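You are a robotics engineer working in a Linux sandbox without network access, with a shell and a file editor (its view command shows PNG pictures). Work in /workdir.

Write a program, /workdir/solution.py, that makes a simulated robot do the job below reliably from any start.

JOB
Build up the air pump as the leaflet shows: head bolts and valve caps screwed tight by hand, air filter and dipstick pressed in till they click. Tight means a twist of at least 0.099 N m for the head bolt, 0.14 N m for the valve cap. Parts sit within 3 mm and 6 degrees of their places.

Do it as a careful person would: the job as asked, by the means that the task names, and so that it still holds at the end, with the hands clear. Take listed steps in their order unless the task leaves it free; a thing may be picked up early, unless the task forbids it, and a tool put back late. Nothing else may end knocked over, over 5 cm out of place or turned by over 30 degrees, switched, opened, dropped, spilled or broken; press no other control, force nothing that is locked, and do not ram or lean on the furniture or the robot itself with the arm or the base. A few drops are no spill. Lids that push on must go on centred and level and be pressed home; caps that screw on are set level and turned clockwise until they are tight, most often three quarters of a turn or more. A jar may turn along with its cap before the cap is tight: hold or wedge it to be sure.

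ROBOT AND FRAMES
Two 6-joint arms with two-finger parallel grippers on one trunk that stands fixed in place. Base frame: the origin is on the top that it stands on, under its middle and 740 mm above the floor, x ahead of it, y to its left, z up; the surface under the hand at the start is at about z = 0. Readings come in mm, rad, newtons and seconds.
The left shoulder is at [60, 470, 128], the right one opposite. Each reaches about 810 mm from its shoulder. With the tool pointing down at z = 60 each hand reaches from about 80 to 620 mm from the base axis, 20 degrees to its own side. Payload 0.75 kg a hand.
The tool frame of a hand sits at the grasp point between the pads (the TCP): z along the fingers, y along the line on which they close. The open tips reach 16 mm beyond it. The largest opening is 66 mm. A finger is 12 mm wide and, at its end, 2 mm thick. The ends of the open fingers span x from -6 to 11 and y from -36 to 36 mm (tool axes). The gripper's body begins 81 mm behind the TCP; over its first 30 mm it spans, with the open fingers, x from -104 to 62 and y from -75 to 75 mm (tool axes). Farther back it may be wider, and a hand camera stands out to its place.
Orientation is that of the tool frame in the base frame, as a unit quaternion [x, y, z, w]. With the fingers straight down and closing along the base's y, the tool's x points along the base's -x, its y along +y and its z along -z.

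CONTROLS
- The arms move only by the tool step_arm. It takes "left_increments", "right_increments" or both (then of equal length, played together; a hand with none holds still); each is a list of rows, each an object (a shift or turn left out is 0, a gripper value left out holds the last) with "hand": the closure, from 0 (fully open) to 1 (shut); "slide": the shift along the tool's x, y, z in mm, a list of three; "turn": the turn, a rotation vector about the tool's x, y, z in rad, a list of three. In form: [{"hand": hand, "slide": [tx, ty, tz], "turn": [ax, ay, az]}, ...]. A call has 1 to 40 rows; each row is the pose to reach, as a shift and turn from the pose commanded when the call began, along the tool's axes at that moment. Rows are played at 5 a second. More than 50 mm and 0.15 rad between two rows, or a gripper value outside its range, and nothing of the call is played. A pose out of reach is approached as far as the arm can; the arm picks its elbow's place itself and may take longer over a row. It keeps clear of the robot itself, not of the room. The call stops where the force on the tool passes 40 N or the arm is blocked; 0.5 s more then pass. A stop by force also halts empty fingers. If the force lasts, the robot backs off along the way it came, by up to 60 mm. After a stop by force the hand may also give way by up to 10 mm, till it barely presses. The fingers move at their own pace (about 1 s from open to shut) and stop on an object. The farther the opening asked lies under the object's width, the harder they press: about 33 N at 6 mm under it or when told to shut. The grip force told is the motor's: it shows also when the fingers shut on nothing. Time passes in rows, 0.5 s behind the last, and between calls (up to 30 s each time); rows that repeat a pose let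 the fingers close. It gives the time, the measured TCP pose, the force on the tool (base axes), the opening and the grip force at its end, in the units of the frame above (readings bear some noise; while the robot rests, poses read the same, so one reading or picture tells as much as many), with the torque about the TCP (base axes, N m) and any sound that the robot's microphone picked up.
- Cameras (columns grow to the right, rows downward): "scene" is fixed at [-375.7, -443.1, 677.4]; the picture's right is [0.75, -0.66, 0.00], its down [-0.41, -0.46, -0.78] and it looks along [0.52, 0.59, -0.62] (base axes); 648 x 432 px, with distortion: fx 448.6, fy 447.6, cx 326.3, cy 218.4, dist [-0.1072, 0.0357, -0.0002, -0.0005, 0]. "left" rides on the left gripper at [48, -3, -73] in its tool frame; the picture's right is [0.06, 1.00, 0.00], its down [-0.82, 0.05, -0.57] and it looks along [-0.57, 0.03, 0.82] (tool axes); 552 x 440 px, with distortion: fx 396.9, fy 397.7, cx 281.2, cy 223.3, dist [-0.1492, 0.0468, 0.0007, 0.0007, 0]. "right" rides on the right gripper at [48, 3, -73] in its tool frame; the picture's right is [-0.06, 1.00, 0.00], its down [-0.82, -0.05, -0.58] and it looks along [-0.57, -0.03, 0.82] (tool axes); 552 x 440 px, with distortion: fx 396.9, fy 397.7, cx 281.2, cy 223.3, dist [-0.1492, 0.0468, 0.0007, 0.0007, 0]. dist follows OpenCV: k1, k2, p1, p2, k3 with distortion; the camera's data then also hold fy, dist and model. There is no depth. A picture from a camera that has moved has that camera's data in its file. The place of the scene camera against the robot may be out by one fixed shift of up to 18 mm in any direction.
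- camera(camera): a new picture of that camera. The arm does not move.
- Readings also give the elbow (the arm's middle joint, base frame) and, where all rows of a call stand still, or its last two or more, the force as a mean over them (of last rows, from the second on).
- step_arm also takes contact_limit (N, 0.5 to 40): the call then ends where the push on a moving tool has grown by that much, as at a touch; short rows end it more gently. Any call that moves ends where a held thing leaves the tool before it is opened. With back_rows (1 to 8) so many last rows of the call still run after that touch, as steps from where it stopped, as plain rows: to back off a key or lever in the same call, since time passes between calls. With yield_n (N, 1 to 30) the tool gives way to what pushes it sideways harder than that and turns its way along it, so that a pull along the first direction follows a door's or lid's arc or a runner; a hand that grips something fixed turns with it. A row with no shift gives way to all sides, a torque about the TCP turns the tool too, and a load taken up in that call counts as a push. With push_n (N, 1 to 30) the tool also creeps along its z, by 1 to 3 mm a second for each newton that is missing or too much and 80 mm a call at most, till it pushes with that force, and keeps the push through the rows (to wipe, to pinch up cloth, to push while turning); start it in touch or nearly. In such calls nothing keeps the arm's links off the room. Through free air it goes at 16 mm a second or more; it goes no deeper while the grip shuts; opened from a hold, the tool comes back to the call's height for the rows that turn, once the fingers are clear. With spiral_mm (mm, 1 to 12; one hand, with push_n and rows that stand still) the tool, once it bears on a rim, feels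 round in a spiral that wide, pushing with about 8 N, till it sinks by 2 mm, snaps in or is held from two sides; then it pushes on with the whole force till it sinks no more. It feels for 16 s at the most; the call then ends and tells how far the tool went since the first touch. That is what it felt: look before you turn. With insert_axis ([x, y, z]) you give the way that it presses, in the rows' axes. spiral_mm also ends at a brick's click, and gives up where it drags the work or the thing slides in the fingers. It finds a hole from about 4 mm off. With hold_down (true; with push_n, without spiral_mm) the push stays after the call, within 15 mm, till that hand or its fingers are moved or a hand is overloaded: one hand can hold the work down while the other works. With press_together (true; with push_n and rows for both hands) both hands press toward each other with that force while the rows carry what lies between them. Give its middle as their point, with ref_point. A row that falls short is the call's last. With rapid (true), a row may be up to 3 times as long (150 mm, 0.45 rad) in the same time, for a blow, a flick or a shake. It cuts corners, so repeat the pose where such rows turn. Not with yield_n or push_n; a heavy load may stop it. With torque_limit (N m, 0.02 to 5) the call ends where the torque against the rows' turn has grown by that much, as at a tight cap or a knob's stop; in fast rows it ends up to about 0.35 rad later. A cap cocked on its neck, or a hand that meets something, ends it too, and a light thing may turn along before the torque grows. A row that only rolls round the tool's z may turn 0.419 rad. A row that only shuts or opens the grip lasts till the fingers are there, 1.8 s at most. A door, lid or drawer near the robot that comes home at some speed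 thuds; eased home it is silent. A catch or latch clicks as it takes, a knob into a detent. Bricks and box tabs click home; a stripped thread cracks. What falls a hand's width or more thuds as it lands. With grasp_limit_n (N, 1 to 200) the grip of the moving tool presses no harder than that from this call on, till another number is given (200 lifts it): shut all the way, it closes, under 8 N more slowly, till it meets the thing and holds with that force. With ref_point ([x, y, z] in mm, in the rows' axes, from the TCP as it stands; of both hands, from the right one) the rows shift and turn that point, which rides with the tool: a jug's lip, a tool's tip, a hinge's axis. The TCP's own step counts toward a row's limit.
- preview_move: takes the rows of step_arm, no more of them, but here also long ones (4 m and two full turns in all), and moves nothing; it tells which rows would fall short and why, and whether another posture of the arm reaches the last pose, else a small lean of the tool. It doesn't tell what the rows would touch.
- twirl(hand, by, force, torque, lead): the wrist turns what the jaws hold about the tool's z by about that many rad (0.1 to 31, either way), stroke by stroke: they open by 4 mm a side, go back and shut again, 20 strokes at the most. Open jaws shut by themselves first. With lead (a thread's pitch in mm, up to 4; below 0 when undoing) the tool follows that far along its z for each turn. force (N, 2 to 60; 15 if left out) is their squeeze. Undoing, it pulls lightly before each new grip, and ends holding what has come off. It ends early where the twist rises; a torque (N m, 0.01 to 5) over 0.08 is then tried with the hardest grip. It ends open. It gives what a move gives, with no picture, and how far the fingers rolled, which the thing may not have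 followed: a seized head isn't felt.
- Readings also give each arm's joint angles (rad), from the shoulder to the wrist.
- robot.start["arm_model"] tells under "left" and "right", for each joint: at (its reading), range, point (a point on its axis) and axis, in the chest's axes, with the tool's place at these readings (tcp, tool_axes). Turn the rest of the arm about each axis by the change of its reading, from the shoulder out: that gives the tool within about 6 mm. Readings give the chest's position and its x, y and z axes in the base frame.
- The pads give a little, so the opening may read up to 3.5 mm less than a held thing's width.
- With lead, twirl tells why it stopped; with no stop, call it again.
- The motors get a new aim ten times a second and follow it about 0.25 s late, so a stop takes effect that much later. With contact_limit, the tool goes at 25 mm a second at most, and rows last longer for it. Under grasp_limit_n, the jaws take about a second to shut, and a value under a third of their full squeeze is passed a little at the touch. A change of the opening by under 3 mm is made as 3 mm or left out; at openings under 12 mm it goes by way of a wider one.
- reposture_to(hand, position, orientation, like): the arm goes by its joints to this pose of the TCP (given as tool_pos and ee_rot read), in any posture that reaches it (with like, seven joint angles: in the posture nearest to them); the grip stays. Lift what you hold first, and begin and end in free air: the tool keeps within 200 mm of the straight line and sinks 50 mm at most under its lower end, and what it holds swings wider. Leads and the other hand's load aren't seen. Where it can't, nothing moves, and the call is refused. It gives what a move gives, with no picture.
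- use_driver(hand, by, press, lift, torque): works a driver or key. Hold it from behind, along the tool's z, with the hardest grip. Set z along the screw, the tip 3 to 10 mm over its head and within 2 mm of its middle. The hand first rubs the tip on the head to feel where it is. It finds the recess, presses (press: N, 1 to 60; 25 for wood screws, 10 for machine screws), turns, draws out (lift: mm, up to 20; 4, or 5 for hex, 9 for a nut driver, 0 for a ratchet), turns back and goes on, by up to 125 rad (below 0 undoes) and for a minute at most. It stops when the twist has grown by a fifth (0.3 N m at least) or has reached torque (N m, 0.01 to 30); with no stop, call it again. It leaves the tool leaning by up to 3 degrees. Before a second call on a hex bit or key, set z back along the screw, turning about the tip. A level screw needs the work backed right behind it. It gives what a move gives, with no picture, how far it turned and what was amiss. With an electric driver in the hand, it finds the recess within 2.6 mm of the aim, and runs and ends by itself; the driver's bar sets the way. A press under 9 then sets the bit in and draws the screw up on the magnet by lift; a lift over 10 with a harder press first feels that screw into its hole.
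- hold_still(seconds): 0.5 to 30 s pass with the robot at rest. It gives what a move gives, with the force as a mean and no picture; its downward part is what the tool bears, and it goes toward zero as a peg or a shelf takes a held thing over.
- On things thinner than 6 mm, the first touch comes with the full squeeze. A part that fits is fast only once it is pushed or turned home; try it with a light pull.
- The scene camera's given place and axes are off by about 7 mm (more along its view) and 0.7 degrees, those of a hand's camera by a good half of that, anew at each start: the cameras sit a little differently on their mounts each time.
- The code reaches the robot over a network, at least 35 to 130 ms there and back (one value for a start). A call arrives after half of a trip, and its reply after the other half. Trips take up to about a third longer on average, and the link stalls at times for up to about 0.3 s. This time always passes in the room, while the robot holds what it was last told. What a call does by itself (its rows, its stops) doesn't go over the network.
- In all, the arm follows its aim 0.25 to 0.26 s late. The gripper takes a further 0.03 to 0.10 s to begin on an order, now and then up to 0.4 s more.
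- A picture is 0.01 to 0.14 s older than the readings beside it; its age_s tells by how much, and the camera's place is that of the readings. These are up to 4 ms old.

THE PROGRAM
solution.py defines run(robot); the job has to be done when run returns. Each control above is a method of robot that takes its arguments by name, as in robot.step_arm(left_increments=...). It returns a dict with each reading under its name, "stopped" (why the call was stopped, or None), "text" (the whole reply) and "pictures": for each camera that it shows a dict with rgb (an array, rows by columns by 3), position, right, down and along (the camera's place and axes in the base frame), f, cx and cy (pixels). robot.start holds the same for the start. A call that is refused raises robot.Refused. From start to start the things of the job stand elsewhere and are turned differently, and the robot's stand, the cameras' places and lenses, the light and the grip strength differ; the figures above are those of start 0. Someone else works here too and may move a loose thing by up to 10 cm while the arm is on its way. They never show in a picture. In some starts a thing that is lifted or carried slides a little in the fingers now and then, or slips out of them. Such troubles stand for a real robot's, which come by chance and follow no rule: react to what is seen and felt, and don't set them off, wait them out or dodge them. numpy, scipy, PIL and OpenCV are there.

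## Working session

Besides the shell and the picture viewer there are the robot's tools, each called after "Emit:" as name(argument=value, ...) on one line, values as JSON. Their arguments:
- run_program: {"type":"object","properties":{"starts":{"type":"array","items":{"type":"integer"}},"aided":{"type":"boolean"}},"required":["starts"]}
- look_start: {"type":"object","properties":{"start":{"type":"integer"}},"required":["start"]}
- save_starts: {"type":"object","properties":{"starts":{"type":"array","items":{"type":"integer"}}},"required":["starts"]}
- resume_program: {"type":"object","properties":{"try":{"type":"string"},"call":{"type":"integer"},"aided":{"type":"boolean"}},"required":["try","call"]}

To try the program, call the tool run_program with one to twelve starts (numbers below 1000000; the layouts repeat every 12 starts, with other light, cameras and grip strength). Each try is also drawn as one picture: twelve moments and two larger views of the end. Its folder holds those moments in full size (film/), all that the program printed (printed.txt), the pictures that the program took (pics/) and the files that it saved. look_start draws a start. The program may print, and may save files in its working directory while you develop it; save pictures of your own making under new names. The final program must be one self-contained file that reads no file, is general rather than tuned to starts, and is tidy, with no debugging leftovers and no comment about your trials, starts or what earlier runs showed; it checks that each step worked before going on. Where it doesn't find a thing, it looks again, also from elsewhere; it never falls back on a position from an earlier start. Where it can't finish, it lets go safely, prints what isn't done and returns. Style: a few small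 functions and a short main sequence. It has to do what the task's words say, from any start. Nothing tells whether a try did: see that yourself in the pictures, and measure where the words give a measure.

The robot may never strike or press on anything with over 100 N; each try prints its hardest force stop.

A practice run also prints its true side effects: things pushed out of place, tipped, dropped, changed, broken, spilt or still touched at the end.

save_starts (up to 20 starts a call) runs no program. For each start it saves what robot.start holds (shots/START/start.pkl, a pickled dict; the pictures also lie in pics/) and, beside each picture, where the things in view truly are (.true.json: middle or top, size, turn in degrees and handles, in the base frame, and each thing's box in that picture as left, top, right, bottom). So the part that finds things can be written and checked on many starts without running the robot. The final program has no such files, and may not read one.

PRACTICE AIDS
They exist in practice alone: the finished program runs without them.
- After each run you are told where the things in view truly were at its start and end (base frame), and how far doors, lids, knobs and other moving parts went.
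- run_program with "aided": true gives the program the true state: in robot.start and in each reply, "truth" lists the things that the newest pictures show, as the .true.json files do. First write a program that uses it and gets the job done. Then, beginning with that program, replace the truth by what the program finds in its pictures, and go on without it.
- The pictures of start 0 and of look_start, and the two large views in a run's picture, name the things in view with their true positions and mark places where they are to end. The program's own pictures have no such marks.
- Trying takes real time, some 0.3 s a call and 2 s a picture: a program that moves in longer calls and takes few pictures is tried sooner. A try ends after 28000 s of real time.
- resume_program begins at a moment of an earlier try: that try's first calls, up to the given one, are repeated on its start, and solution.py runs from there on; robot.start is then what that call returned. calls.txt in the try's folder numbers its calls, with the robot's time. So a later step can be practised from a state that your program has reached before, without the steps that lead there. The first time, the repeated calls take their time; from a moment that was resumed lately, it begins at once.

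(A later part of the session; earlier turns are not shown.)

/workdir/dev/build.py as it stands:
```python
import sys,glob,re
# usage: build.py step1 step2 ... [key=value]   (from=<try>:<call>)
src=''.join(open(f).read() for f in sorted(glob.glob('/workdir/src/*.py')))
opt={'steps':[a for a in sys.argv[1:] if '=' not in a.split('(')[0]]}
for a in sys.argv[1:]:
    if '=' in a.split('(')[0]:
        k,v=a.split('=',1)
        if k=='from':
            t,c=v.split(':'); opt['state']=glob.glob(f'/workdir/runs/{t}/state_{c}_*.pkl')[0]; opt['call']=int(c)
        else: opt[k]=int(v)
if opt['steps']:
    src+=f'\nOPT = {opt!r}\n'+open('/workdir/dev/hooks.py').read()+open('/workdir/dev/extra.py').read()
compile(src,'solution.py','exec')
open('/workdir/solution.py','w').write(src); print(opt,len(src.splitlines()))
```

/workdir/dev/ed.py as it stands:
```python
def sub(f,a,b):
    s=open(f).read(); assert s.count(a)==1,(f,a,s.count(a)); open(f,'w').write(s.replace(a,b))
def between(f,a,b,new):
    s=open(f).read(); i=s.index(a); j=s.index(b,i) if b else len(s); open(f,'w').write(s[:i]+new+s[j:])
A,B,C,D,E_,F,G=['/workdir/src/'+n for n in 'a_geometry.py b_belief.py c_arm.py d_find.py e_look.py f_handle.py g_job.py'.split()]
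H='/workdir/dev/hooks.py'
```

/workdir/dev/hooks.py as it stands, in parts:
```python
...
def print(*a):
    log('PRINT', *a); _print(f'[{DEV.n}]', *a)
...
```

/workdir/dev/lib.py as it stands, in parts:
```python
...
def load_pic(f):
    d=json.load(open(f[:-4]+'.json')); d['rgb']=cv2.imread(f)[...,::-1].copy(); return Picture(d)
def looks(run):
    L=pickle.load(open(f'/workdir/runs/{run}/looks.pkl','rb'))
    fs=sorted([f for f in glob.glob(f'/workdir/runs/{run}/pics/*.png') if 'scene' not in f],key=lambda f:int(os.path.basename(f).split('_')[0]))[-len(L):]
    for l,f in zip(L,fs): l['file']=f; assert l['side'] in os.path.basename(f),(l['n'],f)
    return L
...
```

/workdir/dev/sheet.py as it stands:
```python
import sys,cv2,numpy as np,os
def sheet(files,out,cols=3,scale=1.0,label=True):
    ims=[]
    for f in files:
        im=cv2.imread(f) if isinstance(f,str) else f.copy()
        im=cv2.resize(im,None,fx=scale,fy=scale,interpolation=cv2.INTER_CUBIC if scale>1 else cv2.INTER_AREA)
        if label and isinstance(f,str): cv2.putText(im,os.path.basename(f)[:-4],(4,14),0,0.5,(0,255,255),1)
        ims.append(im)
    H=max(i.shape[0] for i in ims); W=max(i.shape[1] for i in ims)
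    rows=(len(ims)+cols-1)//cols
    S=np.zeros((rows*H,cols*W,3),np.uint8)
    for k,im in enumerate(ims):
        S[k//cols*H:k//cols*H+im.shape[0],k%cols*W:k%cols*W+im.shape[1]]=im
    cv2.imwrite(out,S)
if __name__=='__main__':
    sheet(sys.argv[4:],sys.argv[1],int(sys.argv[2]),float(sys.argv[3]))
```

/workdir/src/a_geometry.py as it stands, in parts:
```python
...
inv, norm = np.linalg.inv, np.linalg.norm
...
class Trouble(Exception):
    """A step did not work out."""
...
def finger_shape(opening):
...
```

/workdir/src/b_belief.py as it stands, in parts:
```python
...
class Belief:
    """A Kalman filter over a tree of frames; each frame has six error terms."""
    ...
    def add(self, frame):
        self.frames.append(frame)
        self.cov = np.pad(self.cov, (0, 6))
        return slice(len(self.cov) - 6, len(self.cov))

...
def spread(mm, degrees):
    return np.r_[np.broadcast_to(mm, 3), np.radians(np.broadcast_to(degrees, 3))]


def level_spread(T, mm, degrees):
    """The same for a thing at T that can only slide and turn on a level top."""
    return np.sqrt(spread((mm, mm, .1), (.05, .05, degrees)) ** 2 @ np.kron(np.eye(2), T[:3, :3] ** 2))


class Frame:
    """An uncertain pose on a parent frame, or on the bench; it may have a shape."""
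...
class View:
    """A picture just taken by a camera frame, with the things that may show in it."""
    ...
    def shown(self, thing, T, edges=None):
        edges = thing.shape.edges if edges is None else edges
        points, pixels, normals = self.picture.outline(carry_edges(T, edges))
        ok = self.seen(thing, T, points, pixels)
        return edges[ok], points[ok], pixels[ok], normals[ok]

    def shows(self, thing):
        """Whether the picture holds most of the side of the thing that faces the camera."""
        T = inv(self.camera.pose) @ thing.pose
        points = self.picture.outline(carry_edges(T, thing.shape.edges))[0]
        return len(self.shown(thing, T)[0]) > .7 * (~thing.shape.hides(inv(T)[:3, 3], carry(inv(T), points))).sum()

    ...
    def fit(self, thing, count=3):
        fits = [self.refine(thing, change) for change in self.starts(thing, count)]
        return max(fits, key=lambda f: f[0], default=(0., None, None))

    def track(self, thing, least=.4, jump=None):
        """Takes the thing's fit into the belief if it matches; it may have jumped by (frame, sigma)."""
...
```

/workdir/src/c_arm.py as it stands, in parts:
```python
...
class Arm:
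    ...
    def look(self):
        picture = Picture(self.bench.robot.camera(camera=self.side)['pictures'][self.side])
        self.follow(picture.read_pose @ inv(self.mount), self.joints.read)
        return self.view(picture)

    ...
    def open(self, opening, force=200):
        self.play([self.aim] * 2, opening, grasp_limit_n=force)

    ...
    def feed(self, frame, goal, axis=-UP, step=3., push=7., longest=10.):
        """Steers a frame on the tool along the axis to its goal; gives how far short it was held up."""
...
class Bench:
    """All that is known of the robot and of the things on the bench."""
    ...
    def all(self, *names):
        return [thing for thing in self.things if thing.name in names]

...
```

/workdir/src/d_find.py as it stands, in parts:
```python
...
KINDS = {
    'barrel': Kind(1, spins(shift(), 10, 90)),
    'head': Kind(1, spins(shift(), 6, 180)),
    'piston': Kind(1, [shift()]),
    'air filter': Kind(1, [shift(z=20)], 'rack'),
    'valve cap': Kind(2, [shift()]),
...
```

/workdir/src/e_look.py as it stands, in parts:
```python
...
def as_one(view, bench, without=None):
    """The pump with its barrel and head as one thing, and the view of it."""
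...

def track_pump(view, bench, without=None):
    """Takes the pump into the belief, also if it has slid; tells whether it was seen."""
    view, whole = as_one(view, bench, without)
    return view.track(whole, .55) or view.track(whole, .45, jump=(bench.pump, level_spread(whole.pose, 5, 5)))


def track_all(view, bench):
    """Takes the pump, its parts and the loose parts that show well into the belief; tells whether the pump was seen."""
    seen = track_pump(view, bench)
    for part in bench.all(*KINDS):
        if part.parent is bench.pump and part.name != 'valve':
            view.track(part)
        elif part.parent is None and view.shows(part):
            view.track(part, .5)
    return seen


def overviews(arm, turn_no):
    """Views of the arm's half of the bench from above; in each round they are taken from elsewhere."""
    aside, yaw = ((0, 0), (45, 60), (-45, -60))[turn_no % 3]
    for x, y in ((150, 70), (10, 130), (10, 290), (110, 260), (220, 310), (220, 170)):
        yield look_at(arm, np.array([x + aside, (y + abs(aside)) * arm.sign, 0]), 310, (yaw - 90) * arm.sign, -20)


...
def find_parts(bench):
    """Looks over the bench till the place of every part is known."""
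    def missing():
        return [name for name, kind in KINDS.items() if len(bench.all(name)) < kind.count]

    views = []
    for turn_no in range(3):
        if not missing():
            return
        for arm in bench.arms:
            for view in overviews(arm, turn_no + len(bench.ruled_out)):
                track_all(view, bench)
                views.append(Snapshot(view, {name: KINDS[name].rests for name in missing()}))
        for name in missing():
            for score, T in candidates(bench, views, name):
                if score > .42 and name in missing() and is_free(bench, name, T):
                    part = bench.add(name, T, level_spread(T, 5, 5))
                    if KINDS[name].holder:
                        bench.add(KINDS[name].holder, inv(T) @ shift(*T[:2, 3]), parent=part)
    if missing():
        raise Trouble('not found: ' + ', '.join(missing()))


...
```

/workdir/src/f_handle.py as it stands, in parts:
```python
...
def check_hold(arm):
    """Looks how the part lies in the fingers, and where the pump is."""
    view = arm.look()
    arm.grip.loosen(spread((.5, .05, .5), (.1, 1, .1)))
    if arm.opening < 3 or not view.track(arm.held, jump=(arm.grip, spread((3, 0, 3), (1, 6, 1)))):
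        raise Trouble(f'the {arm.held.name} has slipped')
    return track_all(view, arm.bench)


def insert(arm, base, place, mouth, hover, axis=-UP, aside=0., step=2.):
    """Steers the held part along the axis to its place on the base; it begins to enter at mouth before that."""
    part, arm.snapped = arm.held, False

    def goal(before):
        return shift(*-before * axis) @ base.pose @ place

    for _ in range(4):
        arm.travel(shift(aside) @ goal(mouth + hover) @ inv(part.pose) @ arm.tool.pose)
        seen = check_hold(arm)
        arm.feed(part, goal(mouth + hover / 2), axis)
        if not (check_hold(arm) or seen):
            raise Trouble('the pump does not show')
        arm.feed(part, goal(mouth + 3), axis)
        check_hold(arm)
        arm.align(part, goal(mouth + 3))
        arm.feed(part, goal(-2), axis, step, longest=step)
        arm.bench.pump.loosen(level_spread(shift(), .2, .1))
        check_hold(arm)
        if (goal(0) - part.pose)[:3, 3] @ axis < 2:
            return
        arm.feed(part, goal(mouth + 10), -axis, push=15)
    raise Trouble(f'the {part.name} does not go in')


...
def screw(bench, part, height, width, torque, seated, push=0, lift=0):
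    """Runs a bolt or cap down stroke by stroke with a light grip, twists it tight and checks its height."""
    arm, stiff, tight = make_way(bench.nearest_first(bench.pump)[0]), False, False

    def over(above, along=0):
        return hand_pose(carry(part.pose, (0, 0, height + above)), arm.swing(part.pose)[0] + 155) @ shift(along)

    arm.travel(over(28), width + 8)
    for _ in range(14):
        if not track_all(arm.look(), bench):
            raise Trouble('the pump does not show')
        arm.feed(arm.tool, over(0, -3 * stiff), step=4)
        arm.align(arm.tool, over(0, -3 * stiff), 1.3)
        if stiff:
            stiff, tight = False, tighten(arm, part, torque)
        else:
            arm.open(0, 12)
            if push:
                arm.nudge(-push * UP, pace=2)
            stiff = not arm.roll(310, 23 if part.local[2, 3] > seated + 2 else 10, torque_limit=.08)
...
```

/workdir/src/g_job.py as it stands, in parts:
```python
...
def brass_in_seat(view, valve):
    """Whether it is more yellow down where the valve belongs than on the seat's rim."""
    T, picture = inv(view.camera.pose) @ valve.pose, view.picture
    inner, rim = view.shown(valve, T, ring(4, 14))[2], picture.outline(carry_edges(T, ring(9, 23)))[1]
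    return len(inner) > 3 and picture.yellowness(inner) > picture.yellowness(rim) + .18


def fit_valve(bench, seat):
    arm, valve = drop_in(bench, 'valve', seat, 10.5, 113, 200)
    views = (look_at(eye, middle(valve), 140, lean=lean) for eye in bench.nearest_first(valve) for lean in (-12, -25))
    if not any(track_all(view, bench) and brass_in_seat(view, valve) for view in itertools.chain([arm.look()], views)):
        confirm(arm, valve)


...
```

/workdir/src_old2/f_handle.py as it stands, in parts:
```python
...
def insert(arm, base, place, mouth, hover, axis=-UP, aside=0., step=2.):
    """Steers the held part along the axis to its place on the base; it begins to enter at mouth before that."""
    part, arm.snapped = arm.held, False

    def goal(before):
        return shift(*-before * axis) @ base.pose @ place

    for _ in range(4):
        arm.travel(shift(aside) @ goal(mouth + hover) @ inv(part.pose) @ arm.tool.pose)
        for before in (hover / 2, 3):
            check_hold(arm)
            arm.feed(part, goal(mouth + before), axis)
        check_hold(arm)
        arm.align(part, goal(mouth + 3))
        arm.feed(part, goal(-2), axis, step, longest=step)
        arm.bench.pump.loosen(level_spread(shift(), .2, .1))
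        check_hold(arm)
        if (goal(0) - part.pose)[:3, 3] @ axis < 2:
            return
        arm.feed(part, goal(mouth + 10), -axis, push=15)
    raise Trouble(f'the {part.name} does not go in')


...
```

View /workdir/v/s.png

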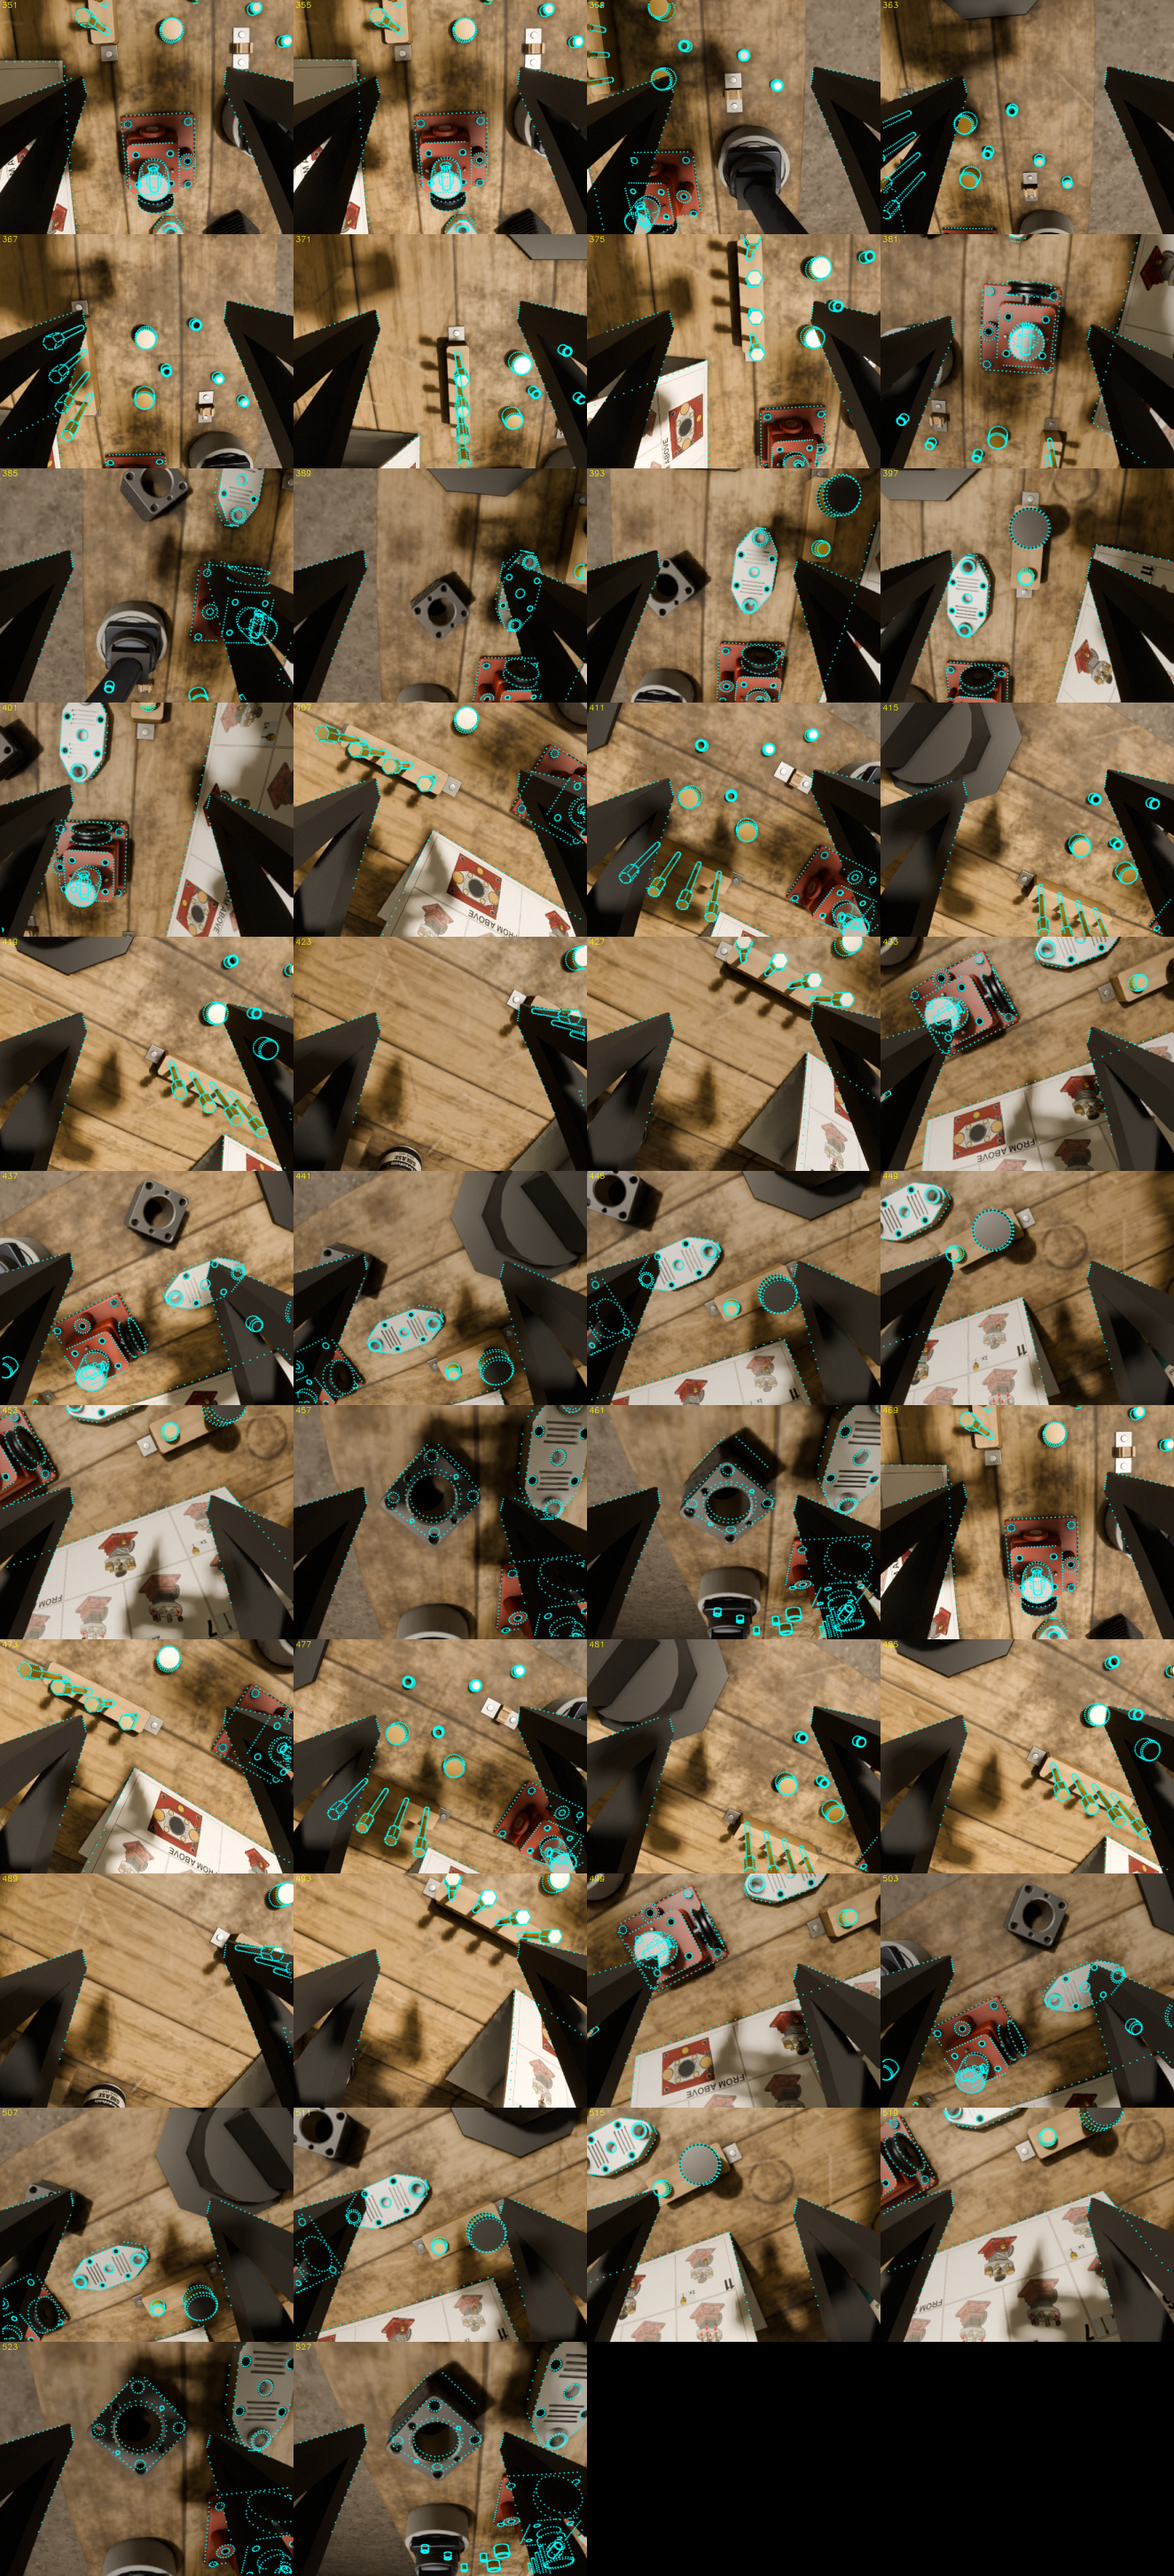

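```bash
cd /workdir; cat > dev/t26.py <<'EOF'
exec(open('/workdir/dev/lib.py').read())
import collections
D=collections.defaultdict(list)
for run in sys.argv[1:]:
    for l in looks(run):
        if not l['held']: continue
        b=Bench.__new__(Bench); b.belief=Belief(); b.things=[]
        P=[T for n,T in l['things'] if n=='crankcase'][0]
        b.pump=b.add('crankcase',P,spread(1,.3))
        for n,T in l['things']:
            if n in(None,'crankcase'): continue
            on=norm((T-P)[:2,3])<60 and n!=l['held']
            b.add(n,inv(P)@T if on else T,parent=b.pump if on else None)
        f=Frame(b.belief,None,[T for n,T in l['things'] if n is None][0]); f.shape=finger_shape(l['opening'])
        view=View(load_pic(l['file']),Frame(b.belief,None,l['cam']),b.things+[f])
        view,whole=as_one(view,b)
        n=len(view.shown(whole,inv(l['cam'])@whole.pose)[0])
        D[l['held']].append((n,round(view.fit(whole)[0],2)))
for k,v in D.items(): print(k,sorted(v)[::max(1,len(v)//16)])
EOF
python3 dev/t26.py 029_start0 029_start1 029_start4 028_start0
```

```text
piston [(88, 0.83), (99, 0.84), (102, 0.85), (103, 0.85), (106, 0.86), (108, 0.83), (116, 0.8), (116, 0.8), (119, 0.77), (121, 0.83), (127, 0.76), (127, 0.79), (128, 0.83), (129, 0.79), (135, 0.73), (162, 0.78)]
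piston pin [(38, 0.76), (39, 0.72), (40, 0.73), (49, 0.8), (59, 0.54), (60, 0.54), (60, 0.54), (66, 0.79), (84, 0.56), (84, 0.71), (100, 0.65), (104, 0.75), (105, 0.77), (112, 0.77), (121, 0.66), (124, 0.73)]
barrel [(0, 0.0), (0, 0.0), (0, 0.0), (0, 0.0), (0, 0.0), (0, 0.0), (0, 0.0), (0, 0.0), (0, 0.0), (0, 0.0), (0, 0.0), (0, 0.0), (0, 0.0), (4, 0.0), (14, 0.57), (18, 0.67), (22, 0.84), (23, 0.69), (37, 0.84), (40, 0.84), (47, 0.83), (48, 0.81)]
head [(0, 0.0), (0, 0.0), (0, 0.0), (0, 0.0), (0, 0.0), (0, 0.0), (0, 0.0), (0, 0.0), (0, 0.0), (0, 0.0), (0, 0.0), (0, 0.0), (0, 0.0), (0, 0.0), (2, 0.0), (2, 0.0), (3, 0.0), (3, 0.0), (3, 0.0), (3, 0.0), (3, 0.0), (3, 0.0), (4, 0.0), (4, 0.0), (5, 0.0), (7, 0.0)]
head bolt [(56, 0.64), (61, 0.66), (62, 0.69), (64, 0.71), (111, 0.66), (118, 0.77), (123, 0.69), (149, 0.74), (157, 0.72), (166, 0.71), (170, 0.7), (172, 0.59), (185, 0.64), (191, 0.66), (196, 0.66), (208, 0.67)]
valve [(31, 0.62), (36, 0.61), (38, 0.58), (40, 0.78), (40, 0.79), (45, 0.46), (52, 0.72), (54, 0.72), (161, 0.68), (178, 0.68), (183, 0.64), (184, 0.58)]
valve spring [(25, 0.53), (29, 0.7), (39, 0.79), (53, 0.7), (160, 0.71), (165, 0.68), (180, 0.69), (180, 0.69)]
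valve cap [(7, 0.0), (7, 0.0), (7, 0.0), (8, 0.0), (25, 0.71), (28, 0.62), (32, 0.77), (35, 0.79), (74, 0.66), (83, 0.68), (97, 0.64), (104, 0.62)]
```

```bash
cd /workdir; cat > /tmp/e1.py <<'EOF'
exec(open('/workdir/dev/ed.py').read())
between(E_,'def track_pump','def track_all','''def track_pump(view, bench, without=None):
    """Takes the pump into the belief, also if it has slid; tells whether the picture agrees with it."""
    view, whole = as_one(view, bench, without)
    return (view.track(whole, .55) or len(view.shown(whole, inv(view.camera.pose) @ whole.pose)[0]) < 60
            or view.track(whole, .45, jump=(bench.pump, level_spread(whole.pose, 5, 5))))


''')
sub(E_,"score > .42","score > .35")
sub(F,"""        seen = check_hold(arm)
        arm.feed(part, goal(mouth + hover / 2), axis)
        if not (check_hold(arm) or seen):
            raise Trouble('the pump does not show')
        arm.feed(part, goal(mouth + 3), axis)
""","""        for before in (hover / 2, 3):
            check_hold(arm)
            arm.feed(part, goal(mouth + before), axis)
""")
sub(F,"""    return track_all(view, arm.bench)
""","""    track_all(view, arm.bench, True)
""")
sub(F,"""        if not track_all(arm.look(), bench):
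            raise Trouble('the pump does not show')
""","""        track_all(arm.look(), bench, True)
""")
between(E_,'def track_all','def overviews','''def track_all(view, bench, strict=False):
    """Takes the pump, its parts and the loose parts that show well into the belief."""
    if not track_pump(view, bench) and strict:
        raise Trouble('the pump is not where it was')
    for part in bench.all(*KINDS):
        if part.parent is bench.pump and part.name != 'valve':
            view.track(part)
        elif part.parent is None and view.shows(part):
            view.track(part, .5)
    return view


''')
sub(G,"""track_all(view, bench) and brass_in_seat(view, valve)""","""brass_in_seat(track_all(view, bench), valve)""")
EOF
python3 /tmp/e1.py; python3 dev/build.py all clock=3000
```

```text
{'steps': ['all'], 'clock': 3000} 1617
```

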